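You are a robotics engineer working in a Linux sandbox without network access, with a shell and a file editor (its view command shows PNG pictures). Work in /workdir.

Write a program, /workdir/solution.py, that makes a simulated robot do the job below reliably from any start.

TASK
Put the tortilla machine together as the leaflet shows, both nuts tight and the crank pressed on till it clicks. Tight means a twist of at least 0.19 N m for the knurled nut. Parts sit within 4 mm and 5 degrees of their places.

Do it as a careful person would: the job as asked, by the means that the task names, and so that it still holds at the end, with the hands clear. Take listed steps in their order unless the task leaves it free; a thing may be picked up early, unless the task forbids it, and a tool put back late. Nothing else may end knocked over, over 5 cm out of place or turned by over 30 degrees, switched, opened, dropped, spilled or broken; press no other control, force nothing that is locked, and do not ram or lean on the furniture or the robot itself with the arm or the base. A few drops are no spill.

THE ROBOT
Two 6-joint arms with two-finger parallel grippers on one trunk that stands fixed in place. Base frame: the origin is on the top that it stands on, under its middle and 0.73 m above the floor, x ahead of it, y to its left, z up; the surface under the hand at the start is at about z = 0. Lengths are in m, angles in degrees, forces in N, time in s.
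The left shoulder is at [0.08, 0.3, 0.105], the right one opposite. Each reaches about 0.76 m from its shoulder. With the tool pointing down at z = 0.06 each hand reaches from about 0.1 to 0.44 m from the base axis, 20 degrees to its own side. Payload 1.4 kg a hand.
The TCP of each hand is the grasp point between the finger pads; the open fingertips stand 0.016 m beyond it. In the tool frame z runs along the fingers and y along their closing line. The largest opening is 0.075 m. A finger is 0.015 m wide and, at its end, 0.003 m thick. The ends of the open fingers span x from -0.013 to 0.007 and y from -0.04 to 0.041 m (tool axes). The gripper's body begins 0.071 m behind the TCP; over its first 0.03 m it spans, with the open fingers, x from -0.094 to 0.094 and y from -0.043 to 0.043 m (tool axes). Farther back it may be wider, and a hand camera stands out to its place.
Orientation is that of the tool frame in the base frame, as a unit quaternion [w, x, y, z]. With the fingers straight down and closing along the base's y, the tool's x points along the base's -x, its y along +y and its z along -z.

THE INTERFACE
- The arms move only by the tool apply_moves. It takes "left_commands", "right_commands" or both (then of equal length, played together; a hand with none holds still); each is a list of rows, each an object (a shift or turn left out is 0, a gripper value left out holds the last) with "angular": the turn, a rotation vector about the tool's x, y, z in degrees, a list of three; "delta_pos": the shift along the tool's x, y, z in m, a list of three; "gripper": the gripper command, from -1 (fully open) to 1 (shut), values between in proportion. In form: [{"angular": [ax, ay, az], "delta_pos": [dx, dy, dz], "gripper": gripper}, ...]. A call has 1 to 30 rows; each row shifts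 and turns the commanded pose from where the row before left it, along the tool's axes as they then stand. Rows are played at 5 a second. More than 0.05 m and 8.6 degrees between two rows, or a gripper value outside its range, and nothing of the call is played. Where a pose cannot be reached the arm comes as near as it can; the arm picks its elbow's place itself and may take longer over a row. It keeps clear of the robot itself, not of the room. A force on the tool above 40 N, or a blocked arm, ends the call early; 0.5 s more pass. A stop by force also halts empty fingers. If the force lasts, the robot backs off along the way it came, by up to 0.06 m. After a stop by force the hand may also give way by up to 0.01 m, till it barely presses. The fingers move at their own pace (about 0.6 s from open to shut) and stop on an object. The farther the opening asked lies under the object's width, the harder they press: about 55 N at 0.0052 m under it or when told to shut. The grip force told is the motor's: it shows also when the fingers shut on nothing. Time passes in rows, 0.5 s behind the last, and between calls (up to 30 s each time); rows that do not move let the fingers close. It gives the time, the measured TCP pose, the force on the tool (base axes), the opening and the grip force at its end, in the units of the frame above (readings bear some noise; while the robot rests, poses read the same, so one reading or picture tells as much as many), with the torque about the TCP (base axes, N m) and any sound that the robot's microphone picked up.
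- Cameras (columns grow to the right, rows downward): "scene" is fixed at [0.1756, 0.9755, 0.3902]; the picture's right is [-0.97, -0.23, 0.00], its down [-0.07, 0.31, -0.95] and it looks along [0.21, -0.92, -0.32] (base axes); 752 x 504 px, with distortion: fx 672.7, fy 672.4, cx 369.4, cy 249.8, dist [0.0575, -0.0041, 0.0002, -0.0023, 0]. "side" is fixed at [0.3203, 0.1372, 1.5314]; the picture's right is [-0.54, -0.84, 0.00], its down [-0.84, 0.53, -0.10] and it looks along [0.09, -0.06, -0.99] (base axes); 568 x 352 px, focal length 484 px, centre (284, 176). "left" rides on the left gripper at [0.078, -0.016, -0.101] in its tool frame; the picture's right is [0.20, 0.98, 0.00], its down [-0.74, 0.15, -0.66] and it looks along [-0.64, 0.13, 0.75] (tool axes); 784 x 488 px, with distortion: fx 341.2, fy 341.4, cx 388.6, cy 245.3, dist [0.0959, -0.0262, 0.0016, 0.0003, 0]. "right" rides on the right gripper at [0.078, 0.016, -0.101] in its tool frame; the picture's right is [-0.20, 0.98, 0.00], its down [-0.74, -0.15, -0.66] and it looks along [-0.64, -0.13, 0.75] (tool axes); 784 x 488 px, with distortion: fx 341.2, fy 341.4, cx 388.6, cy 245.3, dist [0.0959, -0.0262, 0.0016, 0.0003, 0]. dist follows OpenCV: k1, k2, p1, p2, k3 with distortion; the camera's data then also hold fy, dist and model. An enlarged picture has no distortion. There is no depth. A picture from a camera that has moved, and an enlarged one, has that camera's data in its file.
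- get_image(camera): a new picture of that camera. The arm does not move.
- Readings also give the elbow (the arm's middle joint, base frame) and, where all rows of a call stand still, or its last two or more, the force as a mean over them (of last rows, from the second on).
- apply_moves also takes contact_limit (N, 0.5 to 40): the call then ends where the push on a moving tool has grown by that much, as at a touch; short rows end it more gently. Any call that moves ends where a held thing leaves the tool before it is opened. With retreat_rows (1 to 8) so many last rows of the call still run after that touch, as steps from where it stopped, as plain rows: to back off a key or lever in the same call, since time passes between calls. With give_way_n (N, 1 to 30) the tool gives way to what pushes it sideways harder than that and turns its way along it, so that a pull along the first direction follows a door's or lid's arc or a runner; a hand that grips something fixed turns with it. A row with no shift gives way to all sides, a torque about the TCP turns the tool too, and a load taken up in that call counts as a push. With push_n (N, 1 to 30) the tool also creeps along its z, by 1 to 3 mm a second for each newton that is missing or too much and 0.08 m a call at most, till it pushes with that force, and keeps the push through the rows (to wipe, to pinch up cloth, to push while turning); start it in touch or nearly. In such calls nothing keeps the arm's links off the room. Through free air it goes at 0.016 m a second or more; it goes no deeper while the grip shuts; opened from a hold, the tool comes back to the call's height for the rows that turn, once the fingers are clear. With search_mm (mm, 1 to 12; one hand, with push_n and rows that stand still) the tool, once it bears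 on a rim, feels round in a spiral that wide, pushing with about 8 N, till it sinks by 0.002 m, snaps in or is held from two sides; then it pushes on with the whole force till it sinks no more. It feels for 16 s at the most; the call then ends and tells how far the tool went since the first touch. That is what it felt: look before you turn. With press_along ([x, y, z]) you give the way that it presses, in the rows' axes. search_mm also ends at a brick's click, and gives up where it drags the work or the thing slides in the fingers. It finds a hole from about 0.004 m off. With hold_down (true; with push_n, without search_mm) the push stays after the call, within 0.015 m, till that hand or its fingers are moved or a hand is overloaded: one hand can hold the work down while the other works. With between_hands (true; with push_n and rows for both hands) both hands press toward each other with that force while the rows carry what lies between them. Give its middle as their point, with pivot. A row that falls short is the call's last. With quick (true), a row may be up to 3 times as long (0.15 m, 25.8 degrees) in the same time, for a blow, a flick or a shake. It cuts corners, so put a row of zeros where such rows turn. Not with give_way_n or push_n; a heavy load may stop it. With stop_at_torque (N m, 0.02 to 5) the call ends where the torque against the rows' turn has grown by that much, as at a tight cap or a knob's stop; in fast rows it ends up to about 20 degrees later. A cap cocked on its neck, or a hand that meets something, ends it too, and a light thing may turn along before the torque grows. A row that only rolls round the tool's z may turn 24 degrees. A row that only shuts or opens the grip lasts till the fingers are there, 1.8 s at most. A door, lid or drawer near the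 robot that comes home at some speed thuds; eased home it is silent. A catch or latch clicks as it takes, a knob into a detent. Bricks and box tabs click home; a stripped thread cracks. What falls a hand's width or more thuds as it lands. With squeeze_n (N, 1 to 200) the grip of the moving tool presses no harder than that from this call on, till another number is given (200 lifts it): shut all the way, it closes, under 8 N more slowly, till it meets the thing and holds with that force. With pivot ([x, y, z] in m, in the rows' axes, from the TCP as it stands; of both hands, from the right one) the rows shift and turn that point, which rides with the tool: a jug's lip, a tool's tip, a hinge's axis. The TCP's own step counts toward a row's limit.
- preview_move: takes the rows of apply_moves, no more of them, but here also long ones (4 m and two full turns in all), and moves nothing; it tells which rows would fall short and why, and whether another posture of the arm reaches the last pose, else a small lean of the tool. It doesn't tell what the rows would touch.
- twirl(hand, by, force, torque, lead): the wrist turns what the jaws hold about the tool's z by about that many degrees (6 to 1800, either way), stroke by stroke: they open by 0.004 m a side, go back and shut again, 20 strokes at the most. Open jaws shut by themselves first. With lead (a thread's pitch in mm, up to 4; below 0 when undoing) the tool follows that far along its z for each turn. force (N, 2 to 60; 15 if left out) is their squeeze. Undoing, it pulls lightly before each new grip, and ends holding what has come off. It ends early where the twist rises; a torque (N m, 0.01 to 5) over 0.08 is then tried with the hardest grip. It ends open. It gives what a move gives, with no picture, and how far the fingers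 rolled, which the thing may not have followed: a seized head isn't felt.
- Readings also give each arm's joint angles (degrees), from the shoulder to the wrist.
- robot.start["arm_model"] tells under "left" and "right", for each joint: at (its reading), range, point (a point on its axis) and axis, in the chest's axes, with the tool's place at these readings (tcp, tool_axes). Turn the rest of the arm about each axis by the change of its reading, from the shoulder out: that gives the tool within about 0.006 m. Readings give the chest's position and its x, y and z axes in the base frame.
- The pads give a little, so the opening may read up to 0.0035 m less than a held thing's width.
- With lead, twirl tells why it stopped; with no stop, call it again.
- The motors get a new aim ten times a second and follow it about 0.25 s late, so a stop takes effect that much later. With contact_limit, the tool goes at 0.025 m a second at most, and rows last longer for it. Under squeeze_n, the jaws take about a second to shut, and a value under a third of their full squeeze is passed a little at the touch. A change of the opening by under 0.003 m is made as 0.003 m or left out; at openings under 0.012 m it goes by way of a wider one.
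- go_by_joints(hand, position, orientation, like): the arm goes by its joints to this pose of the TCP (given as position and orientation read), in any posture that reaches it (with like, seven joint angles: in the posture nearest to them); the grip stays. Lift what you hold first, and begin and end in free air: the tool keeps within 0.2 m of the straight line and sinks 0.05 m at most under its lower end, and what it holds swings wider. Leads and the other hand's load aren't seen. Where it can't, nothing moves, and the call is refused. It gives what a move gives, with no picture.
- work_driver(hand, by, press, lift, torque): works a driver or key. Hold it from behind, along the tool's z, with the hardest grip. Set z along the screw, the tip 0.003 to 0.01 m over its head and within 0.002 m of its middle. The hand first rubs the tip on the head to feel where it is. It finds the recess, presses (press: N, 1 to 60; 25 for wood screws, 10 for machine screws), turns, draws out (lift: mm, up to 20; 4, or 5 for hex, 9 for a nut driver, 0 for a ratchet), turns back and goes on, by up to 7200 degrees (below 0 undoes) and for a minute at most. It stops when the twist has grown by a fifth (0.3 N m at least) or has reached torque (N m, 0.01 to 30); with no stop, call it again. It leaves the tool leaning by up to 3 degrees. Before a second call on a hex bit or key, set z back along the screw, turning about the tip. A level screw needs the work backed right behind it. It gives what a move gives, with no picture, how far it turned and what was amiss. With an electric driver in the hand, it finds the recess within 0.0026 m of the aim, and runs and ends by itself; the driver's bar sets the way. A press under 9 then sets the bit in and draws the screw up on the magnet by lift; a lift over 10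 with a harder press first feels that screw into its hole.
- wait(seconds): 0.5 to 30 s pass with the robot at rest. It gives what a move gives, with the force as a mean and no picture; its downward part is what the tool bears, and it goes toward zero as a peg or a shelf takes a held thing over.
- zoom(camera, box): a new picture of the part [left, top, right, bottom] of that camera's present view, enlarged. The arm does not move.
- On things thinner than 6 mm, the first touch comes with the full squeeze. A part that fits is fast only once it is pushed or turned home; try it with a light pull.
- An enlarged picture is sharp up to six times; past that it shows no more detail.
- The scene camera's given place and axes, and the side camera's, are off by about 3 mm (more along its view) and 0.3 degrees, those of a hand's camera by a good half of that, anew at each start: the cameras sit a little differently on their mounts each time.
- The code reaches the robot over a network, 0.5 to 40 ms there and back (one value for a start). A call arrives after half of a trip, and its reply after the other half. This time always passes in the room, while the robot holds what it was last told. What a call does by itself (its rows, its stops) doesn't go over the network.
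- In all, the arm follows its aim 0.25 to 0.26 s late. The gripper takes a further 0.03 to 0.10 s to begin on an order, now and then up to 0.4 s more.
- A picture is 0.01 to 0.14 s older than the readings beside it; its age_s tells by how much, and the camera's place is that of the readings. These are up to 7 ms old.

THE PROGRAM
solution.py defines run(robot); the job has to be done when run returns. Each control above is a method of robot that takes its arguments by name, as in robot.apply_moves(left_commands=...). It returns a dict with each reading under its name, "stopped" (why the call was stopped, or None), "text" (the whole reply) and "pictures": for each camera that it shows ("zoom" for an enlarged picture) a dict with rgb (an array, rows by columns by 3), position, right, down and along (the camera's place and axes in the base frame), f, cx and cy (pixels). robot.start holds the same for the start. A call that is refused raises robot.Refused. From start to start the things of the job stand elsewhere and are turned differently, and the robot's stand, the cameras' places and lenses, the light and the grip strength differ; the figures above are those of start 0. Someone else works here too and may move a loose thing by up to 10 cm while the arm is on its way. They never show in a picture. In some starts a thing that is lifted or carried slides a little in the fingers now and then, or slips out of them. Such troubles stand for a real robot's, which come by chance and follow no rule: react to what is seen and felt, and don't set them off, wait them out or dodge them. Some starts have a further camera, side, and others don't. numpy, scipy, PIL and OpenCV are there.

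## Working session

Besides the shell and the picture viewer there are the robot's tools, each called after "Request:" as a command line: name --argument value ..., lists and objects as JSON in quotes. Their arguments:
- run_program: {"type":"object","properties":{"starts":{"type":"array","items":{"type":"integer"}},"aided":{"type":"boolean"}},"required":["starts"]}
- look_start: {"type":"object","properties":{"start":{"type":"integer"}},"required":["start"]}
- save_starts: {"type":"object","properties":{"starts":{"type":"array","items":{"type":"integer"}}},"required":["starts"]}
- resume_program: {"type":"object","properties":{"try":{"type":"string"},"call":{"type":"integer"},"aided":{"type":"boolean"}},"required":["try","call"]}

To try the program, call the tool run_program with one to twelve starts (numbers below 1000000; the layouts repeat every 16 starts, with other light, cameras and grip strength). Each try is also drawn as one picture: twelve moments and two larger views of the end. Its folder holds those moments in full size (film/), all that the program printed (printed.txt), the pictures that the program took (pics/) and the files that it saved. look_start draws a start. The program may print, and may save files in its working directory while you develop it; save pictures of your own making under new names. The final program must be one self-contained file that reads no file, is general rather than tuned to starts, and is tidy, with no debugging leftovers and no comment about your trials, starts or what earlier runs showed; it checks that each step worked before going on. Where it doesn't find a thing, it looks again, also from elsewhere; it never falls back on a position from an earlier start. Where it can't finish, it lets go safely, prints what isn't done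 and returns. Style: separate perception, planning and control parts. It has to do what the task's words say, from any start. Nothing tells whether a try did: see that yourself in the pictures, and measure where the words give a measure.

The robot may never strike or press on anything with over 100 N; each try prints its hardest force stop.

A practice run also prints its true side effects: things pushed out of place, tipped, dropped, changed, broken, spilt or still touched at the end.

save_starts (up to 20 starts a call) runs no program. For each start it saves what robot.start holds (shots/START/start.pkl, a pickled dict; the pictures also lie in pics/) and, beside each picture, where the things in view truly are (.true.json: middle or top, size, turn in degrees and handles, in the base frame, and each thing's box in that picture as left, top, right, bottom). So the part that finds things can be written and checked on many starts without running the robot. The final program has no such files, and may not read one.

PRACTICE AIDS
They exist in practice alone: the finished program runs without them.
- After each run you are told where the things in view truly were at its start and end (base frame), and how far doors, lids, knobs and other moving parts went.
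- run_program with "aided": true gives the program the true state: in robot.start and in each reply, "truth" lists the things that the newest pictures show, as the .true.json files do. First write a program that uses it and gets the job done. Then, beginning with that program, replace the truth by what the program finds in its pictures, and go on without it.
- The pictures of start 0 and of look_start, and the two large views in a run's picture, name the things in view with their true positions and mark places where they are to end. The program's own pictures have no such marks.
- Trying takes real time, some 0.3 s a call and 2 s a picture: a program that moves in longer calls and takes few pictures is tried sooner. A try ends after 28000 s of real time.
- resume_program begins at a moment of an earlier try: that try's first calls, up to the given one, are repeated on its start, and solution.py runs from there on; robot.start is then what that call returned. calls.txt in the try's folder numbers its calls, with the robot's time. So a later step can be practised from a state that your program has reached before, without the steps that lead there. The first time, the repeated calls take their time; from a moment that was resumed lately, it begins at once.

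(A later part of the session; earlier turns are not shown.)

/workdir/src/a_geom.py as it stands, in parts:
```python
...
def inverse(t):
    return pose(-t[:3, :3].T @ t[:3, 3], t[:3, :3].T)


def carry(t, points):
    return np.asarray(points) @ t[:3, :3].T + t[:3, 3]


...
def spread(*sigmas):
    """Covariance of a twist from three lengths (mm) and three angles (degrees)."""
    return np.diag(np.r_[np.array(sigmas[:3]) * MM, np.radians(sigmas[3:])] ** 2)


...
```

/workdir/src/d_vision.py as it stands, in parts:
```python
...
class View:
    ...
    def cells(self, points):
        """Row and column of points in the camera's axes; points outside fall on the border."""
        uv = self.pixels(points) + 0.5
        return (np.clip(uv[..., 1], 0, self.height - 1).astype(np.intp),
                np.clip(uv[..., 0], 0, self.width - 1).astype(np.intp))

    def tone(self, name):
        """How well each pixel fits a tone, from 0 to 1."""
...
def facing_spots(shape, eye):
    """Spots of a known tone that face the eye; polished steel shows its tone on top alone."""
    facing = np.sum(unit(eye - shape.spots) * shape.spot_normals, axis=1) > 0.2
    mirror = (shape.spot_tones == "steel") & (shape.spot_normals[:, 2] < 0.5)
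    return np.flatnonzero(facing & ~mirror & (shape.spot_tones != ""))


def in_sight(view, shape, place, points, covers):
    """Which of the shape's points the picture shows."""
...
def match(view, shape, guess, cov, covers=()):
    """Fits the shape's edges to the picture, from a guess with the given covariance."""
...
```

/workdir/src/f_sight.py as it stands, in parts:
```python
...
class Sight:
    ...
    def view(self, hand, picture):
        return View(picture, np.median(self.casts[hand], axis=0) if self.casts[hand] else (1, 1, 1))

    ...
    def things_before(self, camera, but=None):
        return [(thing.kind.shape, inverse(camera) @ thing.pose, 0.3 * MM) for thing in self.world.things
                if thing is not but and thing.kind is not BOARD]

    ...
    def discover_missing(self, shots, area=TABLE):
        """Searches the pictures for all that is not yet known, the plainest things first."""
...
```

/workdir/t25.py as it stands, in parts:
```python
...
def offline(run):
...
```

```bash
cd /workdir && grep -h survey runs/024_start*/log.txt | grep -v checkpoint; cat src/d_vision.py
```

```text
[38 49s] survey frame [ 0 -1  0] 0; whit [-2  0  2] 1; blue [-2  0  2] 0; bar [-1  1  1] 1; bar [ 0  0 -1] 2; guard [-1  1  0] 1; hopper [ 4 -2 -3] 0; lid [ 0 -1  0] 2; slide [0 0 1] 0; nut [-1  0  0] 0; nut [-1  0  0] 0; crank [ 3 -4  0] 1; board [-1  0  0] 0; board [ 1 -3  0] 0 rack [ 34. -16.]
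[38 50s] survey frame [-1  2 -1] 0; whit [-2  3  1] 1; blue [-2  3  2] 0; bar [-1  3  0] 0; bar [ 0  2 -1] 3; guard [-1  3  0] 1; hopper [-2 -1 -1] 0; lid [-2 -2  0] 0; slide [-2  3  1] 1; nut [-1  3  0] 0; nut [-2  3 -1] 0; crank [-2 -2  0] 2; board [-1  3  0] 0; board [-3 -1  0] 0 rack [-23. -14.]
[38 50s] survey frame [1 1 0] 1; whit [-4  2  2] 1; blue [-4  2  2] 1; bar [-2  3  0] 2; bar [ 1  2 -1] 10; guard [-4  4  0] 2; hopper [ 2  0 -1] 1; lid [ 6 -2 -2] 1; slide [ 0 -2  2] 1; nut [ 0  2 -2] 59; nut [-2  2  0] 0; crank [ 3 -2 -1] 1; board [-3  2  0] 1; board [ 2 -1  0] 1 rack [ 3. -8.]
[38 50s] survey frame [ 2  1 -1] 0; whit [0 2 2] 0; blue [0 2 2] 0; bar [0 2 0] 1; bar [1 2 0] 1; guard [1 2 1] 0; hopper [ 2 -2 -1] 0; lid [ 2 -3 -1] 0; slide [2 1 1] 1; nut [ 1  2 -1] 0; nut [ 1  1 -1] 0; crank [ 1 -3  0] 2; board [0 2 0] 0; board [ 1 -3  0] 0 rack [ 33. -20.]
[38 50s] survey frame [ 1  2 -1] 0; whit [2 3 1] 0; blue [2 3 2] 0; bar [3 3 0] 0; bar [ 3  2 -1] 2; guard [2 2 2] 0; hopper [ 1  0 -2] 0; lid [-9  1  2] 11; slide [-9  5  1] 180; nut [ 4  3 -1] 0; nut [2 3 0] 0; crank [1 0 0] 8; board [20  3  0] 0 !!!; board [-5  1  0] 0 rack [ 7. -4.]


# =============================================================================
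# Perception: matching a model to one picture
# =============================================================================

DICE = np.random.default_rng(0)

# Hue (degrees in Lab), its spread, and the range of saturation of each coloured tone.
TONES = {"red": (36, 9, 0.68, 2.0), "brown": (44, 12, 0.3, 0.62), "blue": (279, 18, 0.32, 2.0),
         "yellow": (87, 8, 0.6, 2.0), "brass": (78, 16, 0.5, 2.0), "wood": (72, 8, 0.27, 0.48)}


def ramp(values, start, end):
    return np.clip((values - start) / (end - start), 0, 1)


class View:
    """A picture without distortion, and what is read from it."""

    WAYS = 8

    def __init__(self, picture, cast=(1, 1, 1)):
        rgb = picture["rgb"]
        self.height, self.width = rgb.shape[:2]
        self.focus = np.array([picture["f"], picture.get("fy", picture["f"])])
        self.middle = np.array([picture["cx"], picture["cy"]]) - 0.5
        lens = np.array([[self.focus[0], 0, self.middle[0]], [0, self.focus[1], self.middle[1]], [0, 0, 1]])
        us, vs = cv2.initUndistortRectifyMap(lens, np.array(picture.get("dist", np.zeros(5)), float), None, lens,
                                             (self.width, self.height), cv2.CV_32FC1)
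        self.valid = (us > 3) & (us < self.width - 4) & (vs > 3) & (vs < self.height - 4)
        self.valid[:3] = self.valid[-3:] = self.valid[:, :3] = self.valid[:, -3:] = False
        self.rgb = cv2.remap(rgb, us, vs, cv2.INTER_CUBIC, borderMode=cv2.BORDER_REPLICATE)
        balanced = self.rgb.astype(np.float32) / np.float32(255 * np.asarray(cast))
        self.lab = cv2.GaussianBlur(cv2.cvtColor(balanced.clip(0, 1), cv2.COLOR_RGB2Lab), (0, 0), 0.7)
        self.maps, self.edges = {}, (None, None)

    def pixels(self, points):
        return points[..., :2] / np.maximum(points[..., 2:], 1e-3) * self.focus + self.middle

    def cells(self, points):
        """Row and column of points in the camera's axes; points outside fall on the border."""
        uv = self.pixels(points) + 0.5
        return (np.clip(uv[..., 1], 0, self.height - 1).astype(np.intp),
                np.clip(uv[..., 0], 0, self.width - 1).astype(np.intp))

    def tone(self, name):
        """How well each pixel fits a tone, from 0 to 1."""
        if name not in self.maps:
            light, a, b = cv2.split(cv2.GaussianBlur(self.lab, (0, 0), 0.8))
            saturation = np.hypot(a, b) / (light + 16)
            hue = np.degrees(np.arctan2(b, a))
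            if name in TONES:
                middle, width, low, high = TONES[name]
                off = np.abs((hue - middle + 180) % 360 - 180)
                fits = (ramp(off, 2 * width, width) * ramp(saturation, low - 0.1, low)
                        * ramp(saturation, high + 0.1, high))
            else:
                green = ramp(-a / (light + 16), 0.05, 0.1)
                grey = ramp(saturation, 0.33, 0.22) * (1 - green)
                fits = {"white": grey * ramp(light, 25, 40), "steel": grey * ramp(light, 12, 22),
                        "black": ramp(light, 40, 28)}[name]
            self.maps[name] = fits.astype(np.float16)
        return self.maps[name]

    def slope(self):
        return np.hypot(*(cv2.Sobel(self.lab[..., 0], cv2.CV_32F, *order, scale=1 / 8) for order in ((1, 0), (0, 1))))

    def edge_map(self, reach):
        """For each way an edge can run, whether one runs that way within reach pixels."""
        if reach != self.edges[0]:
            dx, dy = (cv2.Sobel(self.lab, cv2.CV_32F, *order, scale=1 / 8) for order in ((1, 0), (0, 1)))
            xx, yy, xy = (cv2.GaussianBlur(np.sum(m, axis=2), (0, 0), 1.2) for m in (dx * dx, dy * dy, dx * dy))
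            power = np.hypot(xx - yy, 2 * xy)
            way = np.arctan2(2 * xy, xx - yy) + np.pi
            layers = []
            for k in range(self.WAYS):
                layer = power / (power + 3) * ramp(np.cos(way - 2 * np.pi * k / self.WAYS), 0.55, 0.9)
                layer = cv2.dilate(layer.astype(np.float32), np.ones((reach | 1, reach | 1), np.uint8))
                layers.append(cv2.GaussianBlur(layer, (0, 0), reach / 3))
            layers = np.array(layers)
            self.edges = reach, (layers - 0.7 * layers.mean(axis=0)).astype(np.float16)
        return self.edges[1].astype(np.float32)

    def free_of(self, covers):
        """The pixels that none of the shapes, given with their poses before the camera, covers."""
        mask = np.zeros((self.height, self.width), np.uint8)
        for shape, place in covers:
            for solid in shape.solids:
                corners = carry(place, solid.corners)
                if corners[:, 2].max() > 0.01:
                    corners[:, 2] = np.maximum(corners[:, 2], 0.005)
                    cv2.fillConvexPoly(mask, cv2.convexHull(np.round(self.pixels(corners)).astype(np.int32)), 1)
        return self.valid & (cv2.dilate(mask, np.ones((5, 5), np.uint8)) == 0)


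def facing_edges(shape, eye):
    rays = eye - shape.points
    first, second = np.sum(rays * shape.normal1, axis=1) > 0, np.sum(rays * shape.normal2, axis=1) > 0
    return np.flatnonzero(np.where(shape.sharp, first | second, first ^ second))


def facing_spots(shape, eye):
    """Spots of a known tone that face the eye; polished steel shows its tone on top alone."""
    facing = np.sum(unit(eye - shape.spots) * shape.spot_normals, axis=1) > 0.2
    mirror = (shape.spot_tones == "steel") & (shape.spot_normals[:, 2] < 0.5)
    return np.flatnonzero(facing & ~mirror & (shape.spot_tones != ""))


def in_sight(view, shape, place, points, covers):
    """Which of the shape's points the picture shows."""
    seen = carry(place, points)
    shown = (seen[:, 2] > 0.02) & view.valid[view.cells(seen)]
    shown[shown] = ~shape.hides(inverse(place)[:3, 3], points[shown])
    for other, where, grow in covers:
        back = inverse(where)
        shown[shown] = ~other.hides(back[:3, 3], carry(back, seen[shown]), grow)
    return shown


class Edges:
    """The model's visible edges at one pose, and the picture's contrast across each."""

    def __init__(self, view, shape, place, covers, reach):
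        chosen = facing_edges(shape, inverse(place)[:3, 3])
        seen = carry(place, shape.points[chosen])
        step = view.pixels(seen + shape.length[chosen, None] * shape.along[chosen] @ place[:3, :3].T) - view.pixels(seen)
        size = np.minimum(np.linalg.norm(step, axis=1), 12)
        keep = np.diff(np.floor(np.r_[0, np.cumsum(size)] / 3)) > 0
        keep[keep] = in_sight(view, shape, place, shape.points[chosen[keep]], covers)
        chosen, seen, along = chosen[keep], seen[keep], unit(step[keep])
        self.reach, self.size, self.pixels = reach, np.maximum(size[keep], 3), view.pixels(seen)
        across = np.c_[-along[:, 1], along[:, 0]]
        rate = np.c_[across, -np.sum(across * seen[:, :2], axis=1) / seen[:, 2]] * view.focus[0] / seen[:, 2:]
        rate = rate @ place[:3, :3]
        self.rates = np.c_[rate, np.cross(shape.points[chosen], rate)]
        if len(chosen):
            line = self.pixels[:, None] + np.arange(-reach - 1, reach + 2)[None, :, None] * across[:, None]
            strips = [cv2.remap(view.lab, (line + aside * along[:, None]).astype(np.float32), None, cv2.INTER_LINEAR,
                                borderMode=cv2.BORDER_REPLICATE) for aside in (-1.5, 0, 1.5)]
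            profile = sum(strips) / 3
            contrast = np.linalg.norm(profile[:, 2:] - profile[:, :-2], axis=2) / 2
            lengthwise = np.linalg.norm(strips[2] - strips[0], axis=2)[:, 1:-1] / 3
            self.contrast = contrast * ramp(lengthwise / (contrast + 0.5), 0.6, 0.25)
            before, here, after = contrast[:, :-2], contrast[:, 1:-1], contrast[:, 2:]
            peak = (here > before) & (here >= after) & (here > 0.8)
            self.offsets = (np.arange(1 - reach, reach)
                            + peak * 0.5 * (before - after) / np.minimum(before - 2 * here + after, -1e-6))
            self.strength = peak * np.minimum(self.contrast[:, 1:-1] / 3, 1.5) ** 1.5

    def best_twist(self, start, cov):
        """Tries twists at random, ever nearer to the best, for the one that lies on most contrast."""
        some = np.arange(0, len(self.rates), max(1, len(self.rates) // 250))
        merit = np.minimum(self.contrast[some] / 3, 1)
        merit -= merit.mean(axis=1, keepdims=True)
        best = start
        for k in range(6):
            soft = cv2.GaussianBlur(merit, (0, 1), max(0.7, self.reach / 10 * 0.7 ** k), sigmaY=0.01)
            soft[:, [0, -1]] = 0
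            twists = best + DICE.normal(size=(1200, 6)) @ np.linalg.cholesky(cov + 1e-14 * np.eye(6)).T
            twists[0] = best
            cells = np.clip(twists @ self.rates[some].T + self.reach + 0.5, 0, 2 * self.reach).astype(np.intp)
            order = np.argsort(-soft[np.arange(len(some)), cells].mean(axis=1))[:40]
            best, cov = twists[order[0]], 0.8 * np.cov(twists[order].T) + 0.05 * cov
        return best

    def pair(self, twist, blur, aside=0.0):
        """The offset of the picture's edge that goes with each sample, and the trust in it."""
        pull = self.strength * np.exp(-0.5 * ((self.offsets - (self.rates @ twist + aside)[:, None]) / blur) ** 2)
        total = pull.sum(axis=1)
        nearest = self.offsets[np.arange(len(pull)), pull.argmax(axis=1)]
        offsets = nearest if blur < 1.6 else (pull * self.offsets).sum(axis=1) / (total + 1e-9)
        return offsets, total / (total + 0.15)


class Match:
    """A fitted pose before the camera, what the edges tell about it, and how well they fit."""

    def __init__(self, place, knowledge=np.zeros((6, 6))):
        self.place, self.knowledge, self.pull = place, knowledge, np.zeros(6)
        self.support = self.tint = self.clutter = self.length = self.reach = 0.0
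        self.taken = False

    @property
    def merit(self):
        return self.support * ramp(self.tint, -0.1, 0.75) * ramp(self.clutter, 1.5, 0.1) * ramp(self.length, 10, 50)

    @property
    def evidence(self):
        """The length of edge (pixels) that fits better than it would by chance."""
        return (self.merit - 0.4) * self.length

    def credible(self, least):
        """The wider the search was, the better a match has to be."""
        return self.merit > least + 0.13 * ramp(self.reach, 8, 30)


def match(view, shape, guess, cov, covers=()):
    """Fits the shape's edges to the picture, from a guess with the given covariance."""
    prior, place, reach = np.linalg.inv(cov), guess, None
    edges = Edges(view, shape, place, covers, 2)
    if len(edges.size) < 8:
        return Match(guess)
    widest = int(np.clip(2.8 * np.sqrt(np.mean(np.sum(edges.rates @ cov * edges.rates, axis=1))), 6, 56))
    for reach in sorted({widest, max(widest // 2, 5), max(widest // 4, 5), 4}, reverse=True) + [4]:
        edges = Edges(view, shape, place, covers, reach)
        if len(edges.size) < 8:
            return Match(guess)
        rates, moved, twist = edges.rates, to_twist(inverse(guess) @ place), np.zeros(6)
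        if reach > 7:
            twist = edges.best_twist(twist, np.linalg.inv(prior + rates.T @ rates / len(rates) / (reach / 3.5) ** 2))
        for blur in np.geomspace(max(reach / 7, 1.3), max(reach / 12, 0.8), 5):
            offsets, trust = edges.pair(twist, blur)
            weights = trust * edges.size / 8 / blur ** 2
            knowledge = rates.T @ (rates * weights[:, None])
            twist = np.linalg.solve(knowledge + prior, rates.T @ (weights * offsets) - prior @ moved)
        place = place @ from_twist(twist)
    found = Match(place)
    found.knowledge, found.pull = knowledge, rates.T @ (weights * (offsets - rates @ twist))
    found.support = np.average(edges.pair(twist, 0.7)[1], weights=edges.size)
    found.length, found.reach = edges.size.sum(), widest
    spots = facing_spots(shape, inverse(place)[:3, 3])
    spots = spots[in_sight(view, shape, place, shape.spots[spots], covers)]
    rows, columns = view.cells(carry(place, shape.spots[spots]))
    fits = [view.tone(name)[row, column] for name, row, column in zip(shape.spot_tones[spots], rows, columns)]
    found.tint = np.mean(fits, dtype=float) if len(fits) > 3 else 0.6
    inner = np.linalg.norm(np.c_[columns, rows][:, None] - edges.pixels, axis=2).min(axis=1, initial=99) > 3.5
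    inner &= (shape.spot_tones[spots] != "steel") | (shape.spot_normals[spots, 2] > 0.999)
    found.clutter = np.sum(ramp(view.slope[rows, columns][inner], 2, 4)) / (inner.sum() + 3)
    return found


@functools.lru_cache(maxsize=None)
def sketch(shape, bearing, rise, edge_count=56, spot_count=16):
    """A few edge samples and spots that show when the shape is seen from that direction."""
    bearing, rise = np.radians([bearing, rise])
    eye = shape.centre + 0.3 * np.array([np.cos(bearing) * np.cos(rise), np.sin(bearing) * np.cos(rise), np.sin(rise)])
    edges, spots = facing_edges(shape, eye), facing_spots(shape, eye)
    edges, spots = edges[~shape.hides(eye, shape.points[edges])], spots[~shape.hides(eye, shape.spots[spots])]
    if not len(spots):
        spots = np.flatnonzero(shape.spot_tones != "")
    lengths = np.cumsum(shape.length[edges])
    return (edges[np.searchsorted(lengths, (np.arange(edge_count) + 0.5) / edge_count * lengths[-1])],
            spots[np.arange(spot_count) * len(spots) // spot_count])


def scan(view, camera, kind, rest, area, free, count=3):
    """The likeliest places on the table for a part lying that way, by its tones and edges."""
    shape, back = kind.shape, inverse(camera)
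    step = float(np.clip(shape.radius / 13, 2.5 * MM, 10 * MM))
    grid = np.stack(np.meshgrid(*(np.arange(*ends, step) for ends in area), [4 * MM]), axis=-1).reshape(-1, 3)
    names, counts = np.unique(shape.spot_tones[shape.spot_tones != ""], return_counts=True)
    tones = np.array([np.where(free, view.tone(name), np.nan) for name in names], np.float32)
    tone_of = np.searchsorted(names, shape.spot_tones).clip(0, len(names) - 1)
    middles = carry(back, grid + carry(rest, shape.centre))
    near = max(3, int(0.8 * shape.radius * view.focus[0] / 0.3)) | 1
    hint = cv2.blur(np.nan_to_num(tones[counts.argmax()]), (near, near))[view.cells(middles)]
    inside = np.all(np.abs(view.pixels(middles) - view.middle) < view.middle + near / 2, axis=1)
    grid = grid[inside & (hint > 0.04) & (middles[:, 2] > 0.04) & (np.linalg.norm(middles, axis=1) < 0.52)]
    edges = np.where(free, view.edge_map(max(3, int(1.3 * step * view.focus[0] / 0.3))), np.nan)
    round_one = kind.axis is not None and abs(rest[2, kind.axis]) > 0.99
    sweep = 360 / len(kind.same) if abs(rest[2, 2]) > 0.99 else 360
    found = []
    for yaw in [0] if round_one else np.linspace(0, sweep, int(np.radians(sweep) * shape.radius / step / 1.7), False):
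        way = turn(z=yaw) @ rest
        rays = unit((camera[:3, 3] - grid - carry(way, shape.centre)) @ way[:3, :3])
        codes = (np.round(np.degrees(np.arctan2(rays[:, 1], rays[:, 0])) / 15) * 100
                 + np.round(np.degrees(np.arcsin(rays[:, 2])) / 15) + 50).astype(int)
        codes, which = np.unique(codes, return_inverse=True)
        if not len(codes):
            continue
        sketches = [sketch(shape, code // 100 * 15, (code % 100 - 50) * 15) for code in codes]
        origins, before = (grid @ back[:3, :3].T).astype(np.float32), back @ way
        spots = np.array([s[1] for s in sketches])[which]
        tint = seen_mean(tones[(tone_of[spots], *view.cells(carry(before, shape.spots)[spots] + origins[:, None]))])
        good = np.flatnonzero(tint > 0.4)
        samples = np.array([s[0] for s in sketches])[which[good]]
        scores = edge_fit(view, edges, shape, before, samples, origins[good]) * ramp(tint[good], 0.1, 0.8)
        found += [(scores[k], pose(grid[good[k]]) @ way) for k in np.argsort(-scores)[:60]]
    best = []
    for score, place in sorted(found, key=lambda entry: -entry[0]):
        if score > 0.12 and len(best) < count and not any(alike(kind, place, other) for _, other in best):
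            best.append((score, place))
    return best


def edge_fit(view, edges, shape, place, samples, shifts):
    """For each shift of the shape before the camera, how well its edge samples lie on the picture's edges."""
    seen = carry(place, shape.points)[samples] + shifts[:, None]
    along = (shape.along @ place[:3, :3].T)[samples]
    run = along[..., :2] - seen[..., :2] * along[..., 2:] / seen[..., 2:]
    ways = np.round(np.arctan2(run[..., 1], run[..., 0]) / np.pi * View.WAYS).astype(np.intp) % View.WAYS
    return seen_mean(edges[(ways, *view.cells(seen))])


def seen_mean(values):
    """The mean of each row over the samples in sight; rows that are largely hidden count less."""
    shown = np.isfinite(values).sum(axis=1)
    return np.nansum(values, axis=1) / np.maximum(shown, 0.6 * values.shape[1])


def alike(kind, a, b, leeway=1.0):
    apart = np.linalg.norm(carry(a, kind.shape.centre) - carry(b, kind.shape.centre))
    return (apart < leeway * (0.2 * kind.shape.radius + 5 * MM)
            and gap(nearest_twin(kind, a, b), b)[1] < 20 * leeway)
```

```bash
cd /workdir && cat src/b_models.py; cat t29.py t30.py | head -60
```

```text
# =============================================================================
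# Models: the parts (in millimetres) and how the leaflet puts them together
# =============================================================================
# The machine's axes: origin on the table midway between the side walls, x from the
# open front to the back stop, y along the rollers toward the gears, z up.

SIDES = (-1, 1)
WALL_Y, WALL_TOP, SLOT_X, AXLE_Z = 68.4, 105.0, 23.55, 79.8
BAR_TOP, STUD_TOP = 112.8, 123.0


def span(side, a, b):
    return sorted((side * a, side * b))


def chamfered(xs, ys, z0, z1, cut, length, *tone):
    """A block whose end at z1 is cut back by cut over the given length."""
    inner = [(low + cut, high - cut) for low, high in (xs, ys)]
    return tapered([(xs, ys, z0), (xs, ys, z1 - np.sign(z1 - z0) * length), (*inner, z1)], *tone)


def frame_shape():
    solids = [box((-74.8, 74.8), (-79.2, 104.4), (0, 11.8), "red"), box((58.7, 66.5), (-62.1, 62.1), (11.8, 25.2), "red")]
    for side in SIDES:
        wall = span(side, 62.4, 74.4)
        solids.append(box((-50, 50), wall, (11.8, 74.8), "red"))
        solids += [chamfered(xs, wall, 74.8, WALL_TOP, 0.85, 3.2, "red")
                   for xs in ((-50, -29.35), (-17.8, 17.8), (29.35, 50))]
        solids.append(turned(2, [(WALL_TOP, 2.9), (STUD_TOP - 1, 2.9), (STUD_TOP, 2.1)],
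                             centre=(0, side * WALL_Y), sides=16))
        solids.append(box(span(side, 53.9, 60.1), (86.6, 103.5), (11.8, 49.7), "red"))
        solids += [box(span(side, 46.1, 53.9), ys, (11.8, 49.7), "red") for ys in ((86.6, 92.5), (97.7, 103.5))]
    return Shape(solids)


def roller_shape(tone, shaft_end):
    return Shape([turned(1, [(-60, 21.5), (-58.5, 23), (58.5, 23), (60, 21.5)], tone, sides=32),
                  turned(1, [(shaft_end, 4.2), (shaft_end + 1, 4.95), (78, 4.95)], sides=16),
                  turned(1, [(78, 23.2), (85.5, 23.2)], "brass", sides=20)], spacing=2 * MM)


def cradle_shape():
    ends = [span(side, 63, 72.8) for side in SIDES]
    return Shape([box((-11.9, 11.9), ys, (-27, -5), "wood") for ys in ends]
                 + [box(span(side, 5.7, 11.9), ys, (-5, 3.6), "wood") for ys in ends for side in SIDES])


def bar_shape():
    feet = [chamfered(span(side, 18.55, 28.45), (-5.65, 5.65), 18.9, 0, 0.7, 1.7, "brass") for side in SIDES]
    return Shape([box((-50, 50), (-9, 9), (18.9, 26.7), "steel")] + feet,
                 [(2, (x, 0), 4.0, z, facing) for x in (-40, 0, 40) for z, facing in ((26.7, 1), (18.9, -1))],
                 spacing=1.5 * MM)


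def nut_shape():
    return Shape([turned(2, [(4.9, 12.4), (15, 12.4)], "brass", sides=32), turned(2, [(0, 7.05), (4.9, 7.05)], "brass")],
                 [(2, (0, 0), 3.3, 15, 1), (2, (0, 0), 3.3, 0, -1)], spacing=1.2 * MM)


def guard_shape():
    return Shape([box((-53, 53), (-2, 2), (0, 98.6), "yellow"), box((-44.1, 44.1), (-10, -2), (95.1, 98.6), "yellow")],
                 spacing=2 * MM)


def holder_shape():
    return Shape([box((-34.8, 34.8), span(side, 2.5, 10.6), (0, 24), "wood") for side in SIDES])


def hopper_shape():
    solids = []
    for side in SIDES:
        end, length = span(side, 48.05, 51.05), (-48.05, 48.05)
        solids += [box(span(side, 33.9, 36.9), length, (28, 52), "steel"), box((-36.9, 36.9), end, (28, 52), "steel"),
                   box((-39.8, 39.8), end, (11.1, 28), "steel"),
                   tapered([((-26, 26), end, 11.1), ((-20, 20), end, 2.1)], "steel"),
                   tapered([(span(side, 33.9, 36.9), length, 28), (span(side, 17, 20), length, 2.1)], "steel"),
                   box(span(side, 35, 45), (-74, 74), (8, 11.1), "steel")]
        solids += [turned(2, [(0, 1.8), (1.5, 3), (8, 3)], centre=(side * 40, y), sides=16) for y in (-68.2, 68.2)]
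    return Shape(solids, spacing=2 * MM)


def lid_shape():
    return Shape([box((-38, 38), (-52, 52), (7.8, 12), "brown"),
                  chamfered((-33, 33), (-47.3, 47.3), 7.8, 0, 1.5, 1.5, "brown"),
                  turned(2, [(12, 9.85), (24, 9.85)], "brown"),
                  turned(2, [(24, 9.85), (28.3, 12.7), (33.2, 12.3), (34, 11)], "brown")], spacing=2 * MM)


def slide_shape():
    return Shape([box((-62, 62), (-60.5, 60.5), (0, 4), "white"), box((59, 62), (-57.5, 57.5), (4, 10.4), "white"),
                  chamfered((-61.8, -56), (-19.2, 19.2), 4, 29.5, 1, 1, "black")]
                 + [box((-62, 62), span(side, 57.5, 60.5), (4, 10.4), "white") for side in SIDES], spacing=2 * MM)


def crank_shape():
    """Origin in the mouth of the bore, the arm along x."""
    return Shape([turned(1, [(-26, 10.05), (0, 10.05)], "steel"), box((0, 54), (-25.2, -20.4), (-5.7, 5.7), "steel"),
                  turned(1, [(-26.4, 7), (-20.4, 7)], "brown", centre=(52.2, 0)),
                  turned(1, [(-66, 9), (-65, 10), (-29.4, 10), (-26.4, 7)], "brown", centre=(52.2, 0))],
                 [(1, (0, 0), 5.45, 0, 1)], spacing=1.5 * MM)


def rack_shape():
    """The towel rack on the wall behind the table: four arms, two with cloths; origin under its hinge."""
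    solids = []
    for z, bearing, cloth in ((250, 143.2, 55), (280, 175, None), (310, 211.5, 105), (340, 111, None)):
        arm = [turned(0, [(15, 5.5), (392, 5.5)], "steel", centre=(0, z), sides=12),
               turned(0, [(391, 5), (397, 9), (403, 9), (409, 4)], "black", centre=(0, z), sides=12)]
        if cloth:
            arm.append(tapered([((110, 350), (-9, 9), z + 9), ((100, 360), (-28, 28), cloth)], outline=False))
        solids += [Solid(carry(turn(z=bearing), part.corners / MM), part.tone, part.outline) for part in arm]
    return Shape(solids, spacing=4 * MM)


def gripper_shape(opening):
    """The fingers and the slide behind them, in the tool's axes."""
    layers = (((-6, 5.8), (0, 2.95), 15.5), ((-27, 7.3), (0, 6.55), -12.1),
              ((-44.3, 7.2), (1.6, 14.6), -31.6), ((-62, 7.5), (2.3, 21.4), -48.5))
    solids = [box((-90, 10), (-44, 44), (-78, -52), outline=False)]
    for side in SIDES:
        half = opening / MM / 2
        placed = [(xs, span(side, half + a, half + b), z) for xs, (a, b), z in layers]
        solids += [tapered(placed[k:k + 2], "black") for k in range(3)]
        solids.append(box((-90, 9.5), span(side, half + 1.3, half + 22.4), (-71, -48.5), outline=False))
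    return Shape(solids, spacing=1.5 * MM)


def at(x=0.0, y=0.0, z=0.0):
    return shift(x * MM, y * MM, z * MM)


class Kind:
    """A kind of part: its shape, the turns that leave it the same, the ways it can lie, and its weight (N)."""

    def __init__(self, name, shape, same=(), lies=(), axis=None, weight=0.0):
        self.name, self.shape, self.axis, self.weight = name, shape, axis, weight
        self.same = [np.eye(4), *same]
        self.rests = [self.resting(way) for way in (np.eye(4), *lies)]
        levers = np.sqrt(np.sum(shape.half_size ** 2) - shape.half_size ** 2)
        about = adjoint(pose(shape.centre))
        self.floor = about @ spread(0.15, 0.15, 0.15, *np.degrees(0.3 * MM / levers)) @ about.T

    def resting(self, way):
        """The pose of the part turned that way, its middle over the origin, on the plane z = 0."""
        middle = carry(way, self.shape.centre)
        return shift(-middle[0], -middle[1], -carry(way, self.shape.corners)[:, 2].min()) @ way


HALF_TURN = [turn(z=180)]
FRAME = Kind("frame", frame_shape())
BOARD = Kind("board", Shape([box((-125, 125), (-150, 150), (0, 8), "wood")], spacing=5 * MM), HALF_TURN)
RACK = Kind("towel rack", rack_shape())
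CRADLE = Kind("cradle", cradle_shape())
HOLDER = Kind("holder", holder_shape())
WHITE = Kind("white roller", roller_shape("white", -99.5), axis=1, weight=3.0)
BLUE = Kind("blue roller", roller_shape("blue", -77.5), axis=1, weight=3.0)
BAR = Kind("bearing bar", bar_shape(), HALF_TURN, [turn(x=80), turn(x=180)], weight=0.6)
NUT = Kind("nut", nut_shape(), lies=[turn(x=25), turn(x=50), turn(x=85), turn(x=180)], axis=2, weight=0.4)
GUARD = Kind("gear guard", guard_shape(), lies=[turn(x=-90), turn(x=85)], weight=0.6)
HOPPER = Kind("hopper", hopper_shape(), HALF_TURN, [turn(y=79), turn(x=180)], weight=1.8)
LID = Kind("lid", lid_shape(), HALF_TURN, [turn(y=139)], weight=0.4)
SLIDE = Kind("slide", slide_shape(), lies=[turn(y=171)], weight=0.9)
CRANK = Kind("crank", crank_shape(), lies=[turn(x=180)], weight=0.6)

STANDS = {WHITE: CRADLE, BLUE: CRADLE, GUARD: HOLDER}
STORED = {kind: Kind(kind.name, Shape(kind.shape.solids + stand.shape.solids)) for kind, stand in STANDS.items()}
from t25 import *
import inspect
s,w,si,shots=offline(sys.argv[1]); S=shots[1:9]+shots[10:]
orig=cv2.filter2D; keep={}
def f2(plan,*a,**k): keep['plan']=plan; return orig(plan,*a,**k)
cv2.filter2D=f2
v=dl.verify
def ver(shots,kind,place,tilt):
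    out=v(shots,kind,place,tilt)
    if kind in (BOARD,CRANK): print(kind.name,(place[:2,3]*1e3).round(),round(heading(place)),'->',round(out[0],2),(out[1][:3,3]*1e3).round(),round(heading(out[1])))
    return out
dl.verify=ver
si.discover_missing(S)
print(compare(w,truth_list(s)))
cv2.imwrite('v/plan_%s.png'%sys.argv[1],cv2.rotate(((keep['plan']+1)*127).astype(np.uint8),cv2.ROTATE_90_CLOCKWISE))
from t25 import *
s,w,si,shots=offline(sys.argv[1]); S=shots[1:9]+shots[10:]
tr=Sight.track; line=[]
def track(self,hand,view,thing,slack=None,loose=None):
    cam=w.cameras[hand]; g=w.between(cam,thing)[0]; sur=w.surprise
    val=[]
    w.surprise=lambda *a:(val.append(sur(*a)),val[-1])[1]
    f=tr(self,hand,view,thing,slack,loose); del w.surprise
    if f.length>100: line.append('%s %.2f%s/%.0f'%(thing.kind.name[:4],f.merit,'' if f.taken else 'X',val[-1] if val else -1))
    return f
Sight.track=track
ta=Sight.track_all
def tall(self,hand,view,*a):
    line.clear(); ta(self,hand,view,*a); fr=w.all(FRAME)
    print(hand[0],[i for i,x in enumerate(shots) if x.view is view],(fr[0].pose[:2,3]*1e3).round(),'%.1f'%heading(fr[0].pose),' '.join(line))
Sight.track_all=tall
si.discover_missing(S)
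print(compare(w,truth_list(s)))
for h in HANDS: print(h,w.tools[h].bend.round(1),(w.tools[h].offset*1e3).round())
```

```bash
cd /workdir && time python t30.py 024_start7 2>&1 | cut -c1-220 | tail -60; python t25.py 024_start7
```

```text
l [3] [321.  30.] -4.8 fram 0.66/1
r [11] [321.  30.] -4.8 fram 0.39X/-1
l [2] [327.  34.] 0.0 fram 0.68/2
l [1] [325.  34.] -0.4 fram 0.55/2
r [12] [324.  34.] -0.8 fram 0.61/2
l [4] [324.  34.] -0.7 fram 0.64/2
r [10] [324.  34.] -0.8 fram 0.49/2
l [5] [323.  34.] -0.7 fram 0.66/1
r [13] [325.  34.] -0.4 fram 0.61/3
r [14] [324.  33.] -0.5 fram 0.63/2
l [7] [324.  33.] -0.5 
l [8] [324.  33.] -0.5 
l [6] [324.  33.] -0.5 
r [16] [324.  33.] -0.5 
r [17] [324.  33.] -0.5 
r [15] [324.  33.] -0.5 
l [3] [324.  34.] -0.5 fram 0.66/1 slid 0.73/3 blue 0.87/1
r [11] [324.  34.] -0.5 fram 0.39X/-1 hopp 0.69/1 slid 0.65/3
l [1] [324.  33.] -0.5 fram 0.55/2 blue 0.74/1 crad 0.52/0
l [2] [324.  34.] -0.5 fram 0.68/1 slid 0.70/1
r [12] [325.  34.] -0.4 fram 0.62/2 hopp 0.74/4 slid 0.72/3
l [4] [324.  34.] -0.4 fram 0.64/2 blue 0.74/2 crad 0.67/1
r [10] [324.  34.] -0.4 fram 0.49/2 hopp 0.68/2 slid 0.65/3
l [5] [324.  34.] -0.4 fram 0.66/1 blue 0.69/1
r [13] [324.  34.] -0.3 fram 0.61/1 hopp 0.73/1 slid 0.67/3
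r [14] [325.  34.] -0.3 fram 0.63/2 hopp 0.76/3 slid 0.66/3
l [7] [325.  34.] -0.3 blue 0.79/2 crad 0.48/1
l [8] [325.  35.] -0.3 blue 0.79/1
l [6] [325.  35.] -0.2 blue 0.69/2
r [16] [325.  35.] -0.2 hopp 0.76/3 slid 0.70/4
r [17] [325.  35.] -0.2 hopp 0.76/1 slid 0.73/1
r [15] [325.  35.] -0.2 hopp 0.71/2
l [3] [325.  35.] -0.1 fram 0.66/1 boar 0.78/5 whit 0.72/1 slid 0.74/2 blue 0.87/1 crad 0.66/1 gear 0.78/1 bear 0.75/2 bear 0.81/1 hold 0.68/1 nut 0.88/1 nut 0.91/0
r [11] [325.  35.] -0.1 boar 0.72/1 fram 0.39X/-1 hopp 0.68/1 slid 0.64/2
l [1] [325.  35.] -0.2 fram 0.53/2 boar 0.42/4 whit 0.66/2 blue 0.73/1 crad 0.50/0 crad 0.65/0 gear 0.79/1 bear 0.81/3 bear 0.80/1 hold 0.74/1 nut 0.80/1 nut 0.89/1
l [2] [325.  35.] -0.3 fram 0.68/2 boar 0.62/3 slid 0.68/1 bear 0.75/2 bear 0.82/1 nut 0.91/1
r [12] [325.  35.] -0.2 fram 0.62/2 boar 0.81/2 hopp 0.74/4 slid 0.72/3 lid 0.60/1 nut 0.77/1
l [4] [325.  35.] -0.2 fram 0.64/2 boar 0.85/4 whit 0.70/2 blue 0.74/1 crad 0.63/0 crad 0.55/1 gear 0.82/2 bear 0.86/1 bear 0.78/0 hold 0.63/1 nut 0.86/0 nut 0.89/1
r [10] [325.  35.] -0.2 boar 0.69/2 fram 0.39X/-1 hopp 0.69X/5 slid 0.67X/6 lid 0.58/5 cran 0.67/1
l [5] [326.  35.] -0.2 fram 0.66/2 boar 0.80/3 whit 0.73/2 blue 0.70/1 crad 0.52/0 gear 0.85/1 bear 0.86/1 bear 0.83/1 hold 0.65/1
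r [13] [326.  34.] -0.2 fram 0.61/1 boar 0.87/1 hopp 0.73/1 slid 0.67/3 lid 0.47/2 cran 0.71/4
r [14] [326.  35.] -0.2 fram 0.63/2 boar 0.89/3 hopp 0.76/2 slid 0.67/3 lid 0.51/1 cran 0.69/1
l [7] [326.  35.] -0.3 boar 0.37X/-1 whit 0.77/2 blue 0.81/2 crad 0.47/1 crad 0.57/1 gear 0.85/1 bear 0.73/1 bear 0.72/2 hold 0.71/1 nut 0.83/0
l [8] [326.  35.] -0.4 boar 0.69/2 whit 0.82X/8 blue 0.78X/5 crad 0.38X/-1 gear 0.85X/7 bear 0.63/3 bear 0.48/2 hold 0.54/5 nut 0.24X/-1
l [6] [326.  35.] -0.5 boar 0.72/1 whit 0.41/3 blue 0.66X/8 crad 0.27X/-1 gear 0.87X/10 bear 0.35X/-1 hold 0.57X/5 nut 0.13X/-1
r [16] [326.  35.] -0.6 boar 0.78/1 hopp 0.74/2 slid 0.69/2 lid 0.48/3 cran 0.61/4
r [17] [326.  35.] -0.5 boar 0.90/1 hopp 0.75/2 slid 0.73/0 lid 0.51/2 cran 0.70/2
r [15] [326.  35.] -0.4 boar 0.90/1 hopp 0.71/2 lid 0.52/4 cran 0.62/1
frame [ 1  3 -1] 0; whit [3 3 1] 0; blue [3 4 1] 0; bar [3 3 0] 1; bar [ 4  2 -1] 2; guard [4 3 1] 0; hopper [ 1  0 -1] 0; lid [-9  2  3] 10; slide [0 1 0] 1; nut [5 3 0] 0; nut [ 3  4 -1] 1; crank [ 0  1 -1] 1; board [2
left [ 0.4  0.1 -0.7 -0.7 -0.   5.2 -0.1 -0.1 -0.4  0.3  0.2] [-5.  8. -2.]
right [ 0.  -0.1 -0.2  1.4  1.  -5.5  0.6 -0.2 -0.1  0.2  0.1] [ 5.  6. -1.]
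51s frame [ 1  3 -1] 0; whit [3 3 1] 0; blue [3 4 1] 0; bar [3 3 0] 1; bar [ 4  2 -1] 2; guard [4 3 1] 0; hopper [ 1  0 -1] 0; lid [-9  2  3] 10; slide [0 1 0] 1; nut [5 3 0] 0; nut [ 3  4 -1] 1; crank [ 0  1 -1] 1; board [25  3  0] 0 !!!; board [-3  1  0] 0
real	0m53.772s
user	0m53.481s
sys	0m0.503s
```

View /workdir/v/a.jpg

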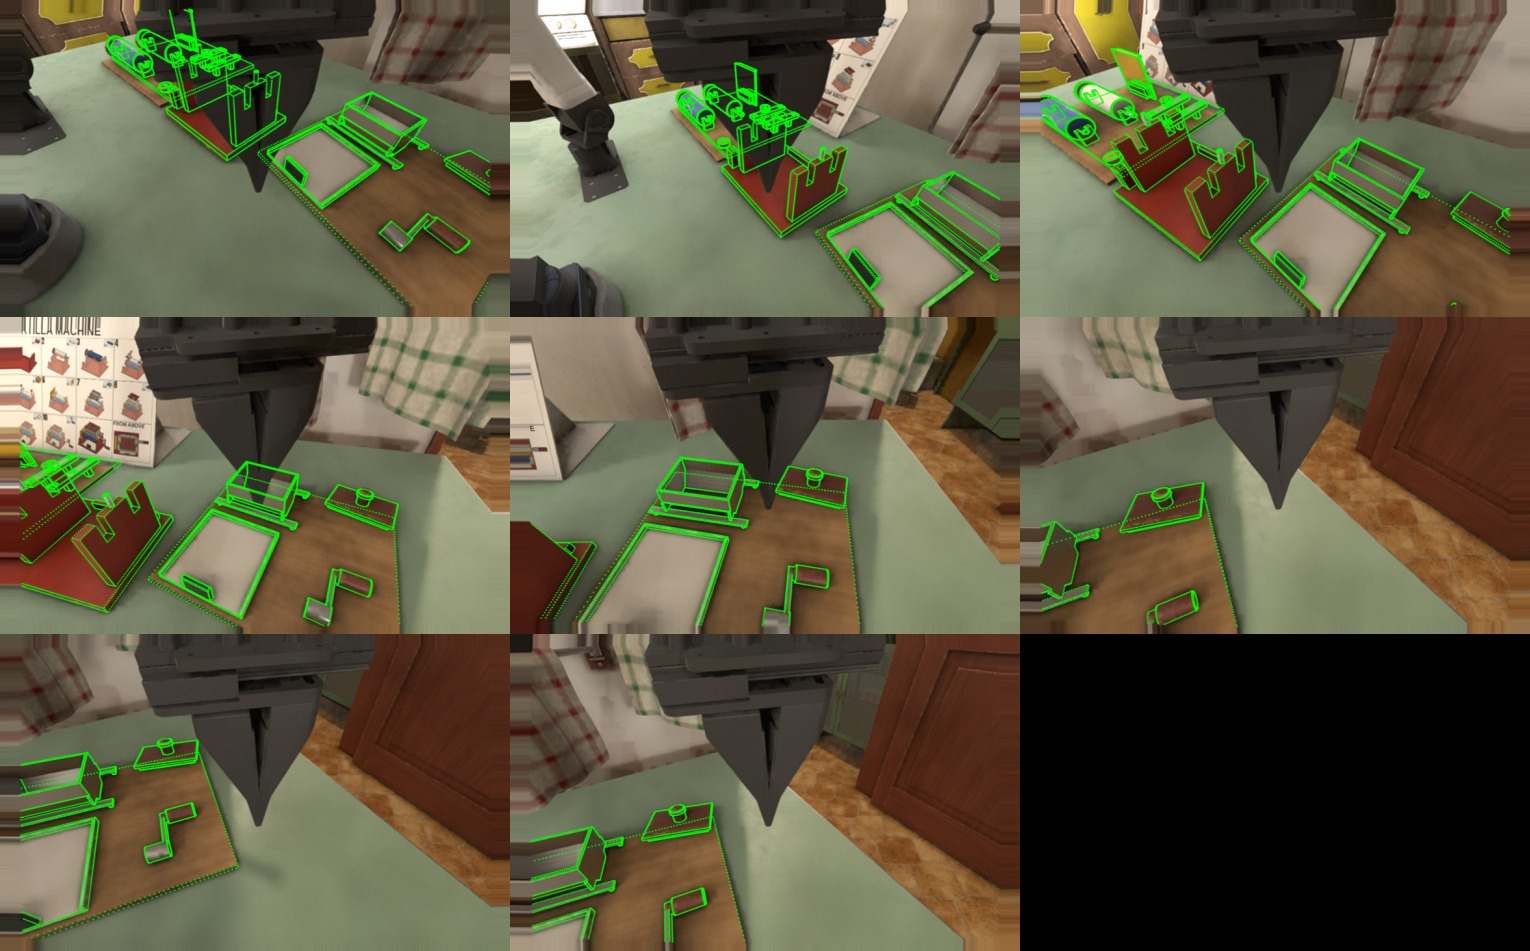

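```bash
cd /workdir && cat > t34.py <<'EOF'
"""per-tone statistics of accepted matches, from the checkpoints' worlds"""
from t25 import *
import collections
stats=collections.defaultdict(list)
for run in sys.argv[1:]:
    s,w,si,shots=offline(run); S=shots[1:9]+shots[10:]
    si.discover_missing(S)
    for sh in S:
        for th in w.things:
            place=inverse(sh.camera)@th.pose; shape=th.kind.shape
            covers=sh.hands+si.things_before(sh.camera,th)
            f=match(sh.view,shape,place,spread(2,2,2,1,1,1),covers)
            if f.support<0.55 or f.length<100: continue
            spots=facing_spots(shape,inverse(f.place)[:3,3]); spots=spots[in_sight(sh.view,shape,f.place,shape.spots[spots],covers)]
            r,c=sh.view.cells(carry(f.place,shape.spots[spots])); names=shape.spot_tones[spots]
            for n in set(names):
                if (names==n).sum()>=6: stats[th.kind.name,n].append(float(sh.view.tone(n)[r,c][names==n].astype(float).mean()))
for k,v in sorted(stats.items()): print(k,len(v),np.percentile(v,[0,5,25,50]).round(2))
EOF
(python t34.py 024_start1 024_start5 > /tmp/a.txt 2>&1 &); python t34.py 024_start10 024_start15 > /tmp/b.txt 2>&1; sleep 10; paste /tmp/a.txt /tmp/b.txt
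```

```text
('bearing bar', np.str_('brass')) 15 [0.43 0.47 0.76 0.85]	('bearing bar', np.str_('brass')) 17 [0.09 0.24 0.8  0.86]
('bearing bar', np.str_('steel')) 34 [0.94 0.96 0.99 0.99]	('bearing bar', np.str_('steel')) 35 [0.97 0.98 0.98 0.99]
('blue roller', np.str_('blue')) 16 [0.92 0.92 0.94 0.97]	('blue roller', np.str_('blue')) 16 [0.87 0.89 0.93 0.96]
('blue roller', np.str_('brass')) 7 [0.   0.21 0.8  0.89]	('blue roller', np.str_('brass')) 11 [0.   0.01 0.83 0.95]
('board', np.str_('wood')) 46 [0.73 0.8  0.9  0.95]	('board', np.str_('wood')) 47 [0.64 0.83 0.91 0.96]
('cradle', np.str_('wood')) 9 [0.82 0.83 0.87 0.91]	('cradle', np.str_('wood')) 9 [0.67 0.74 0.89 0.92]
('crank', np.str_('brown')) 15 [0.56 0.61 0.78 0.95]	('crank', np.str_('brown')) 14 [0.64 0.74 0.85 0.94]
('crank', np.str_('steel')) 14 [0.91 0.91 0.97 0.99]	('crank', np.str_('steel')) 13 [0.79 0.8  0.94 0.96]
('frame', np.str_('red')) 18 [0.58 0.65 0.89 0.93]	('frame', np.str_('red')) 17 [0.47 0.66 0.82 0.89]
('gear guard', np.str_('yellow')) 15 [0.86 0.87 0.91 0.95]	('gear guard', np.str_('yellow')) 16 [0.88 0.91 0.92 0.94]
('holder', np.str_('wood')) 11 [0.52 0.52 0.56 0.67]	('holder', np.str_('wood')) 14 [0.51 0.61 0.74 0.8 ]
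('hopper', np.str_('steel')) 19 [0.94 0.96 0.98 1.  ]	('hopper', np.str_('steel')) 19 [0.9  0.93 0.95 0.98]
('lid', np.str_('brown')) 14 [0.86 0.86 0.88 0.93]	('lid', np.str_('brown')) 14 [0.88 0.91 0.95 0.96]
('nut', np.str_('brass')) 22 [0.94 0.95 0.97 0.98]	('nut', np.str_('brass')) 16 [0.62 0.65 0.95 0.96]
('slide', np.str_('black')) 8 [0.86 0.88 0.92 0.97]	('slide', np.str_('black')) 10 [0.82 0.82 0.93 0.95]
('slide', np.str_('white')) 17 [0.79 0.88 0.95 0.96]	('slide', np.str_('white')) 19 [0.86 0.88 0.91 0.94]
('white roller', np.str_('brass')) 10 [0.43 0.47 0.84 0.87]	('white roller', np.str_('brass')) 11 [0.17 0.28 0.83 0.86]
('white roller', np.str_('white')) 16 [0.82 0.88 0.93 0.98]	('white roller', np.str_('white')) 16 [0.8  0.82 0.91 0.93]
```

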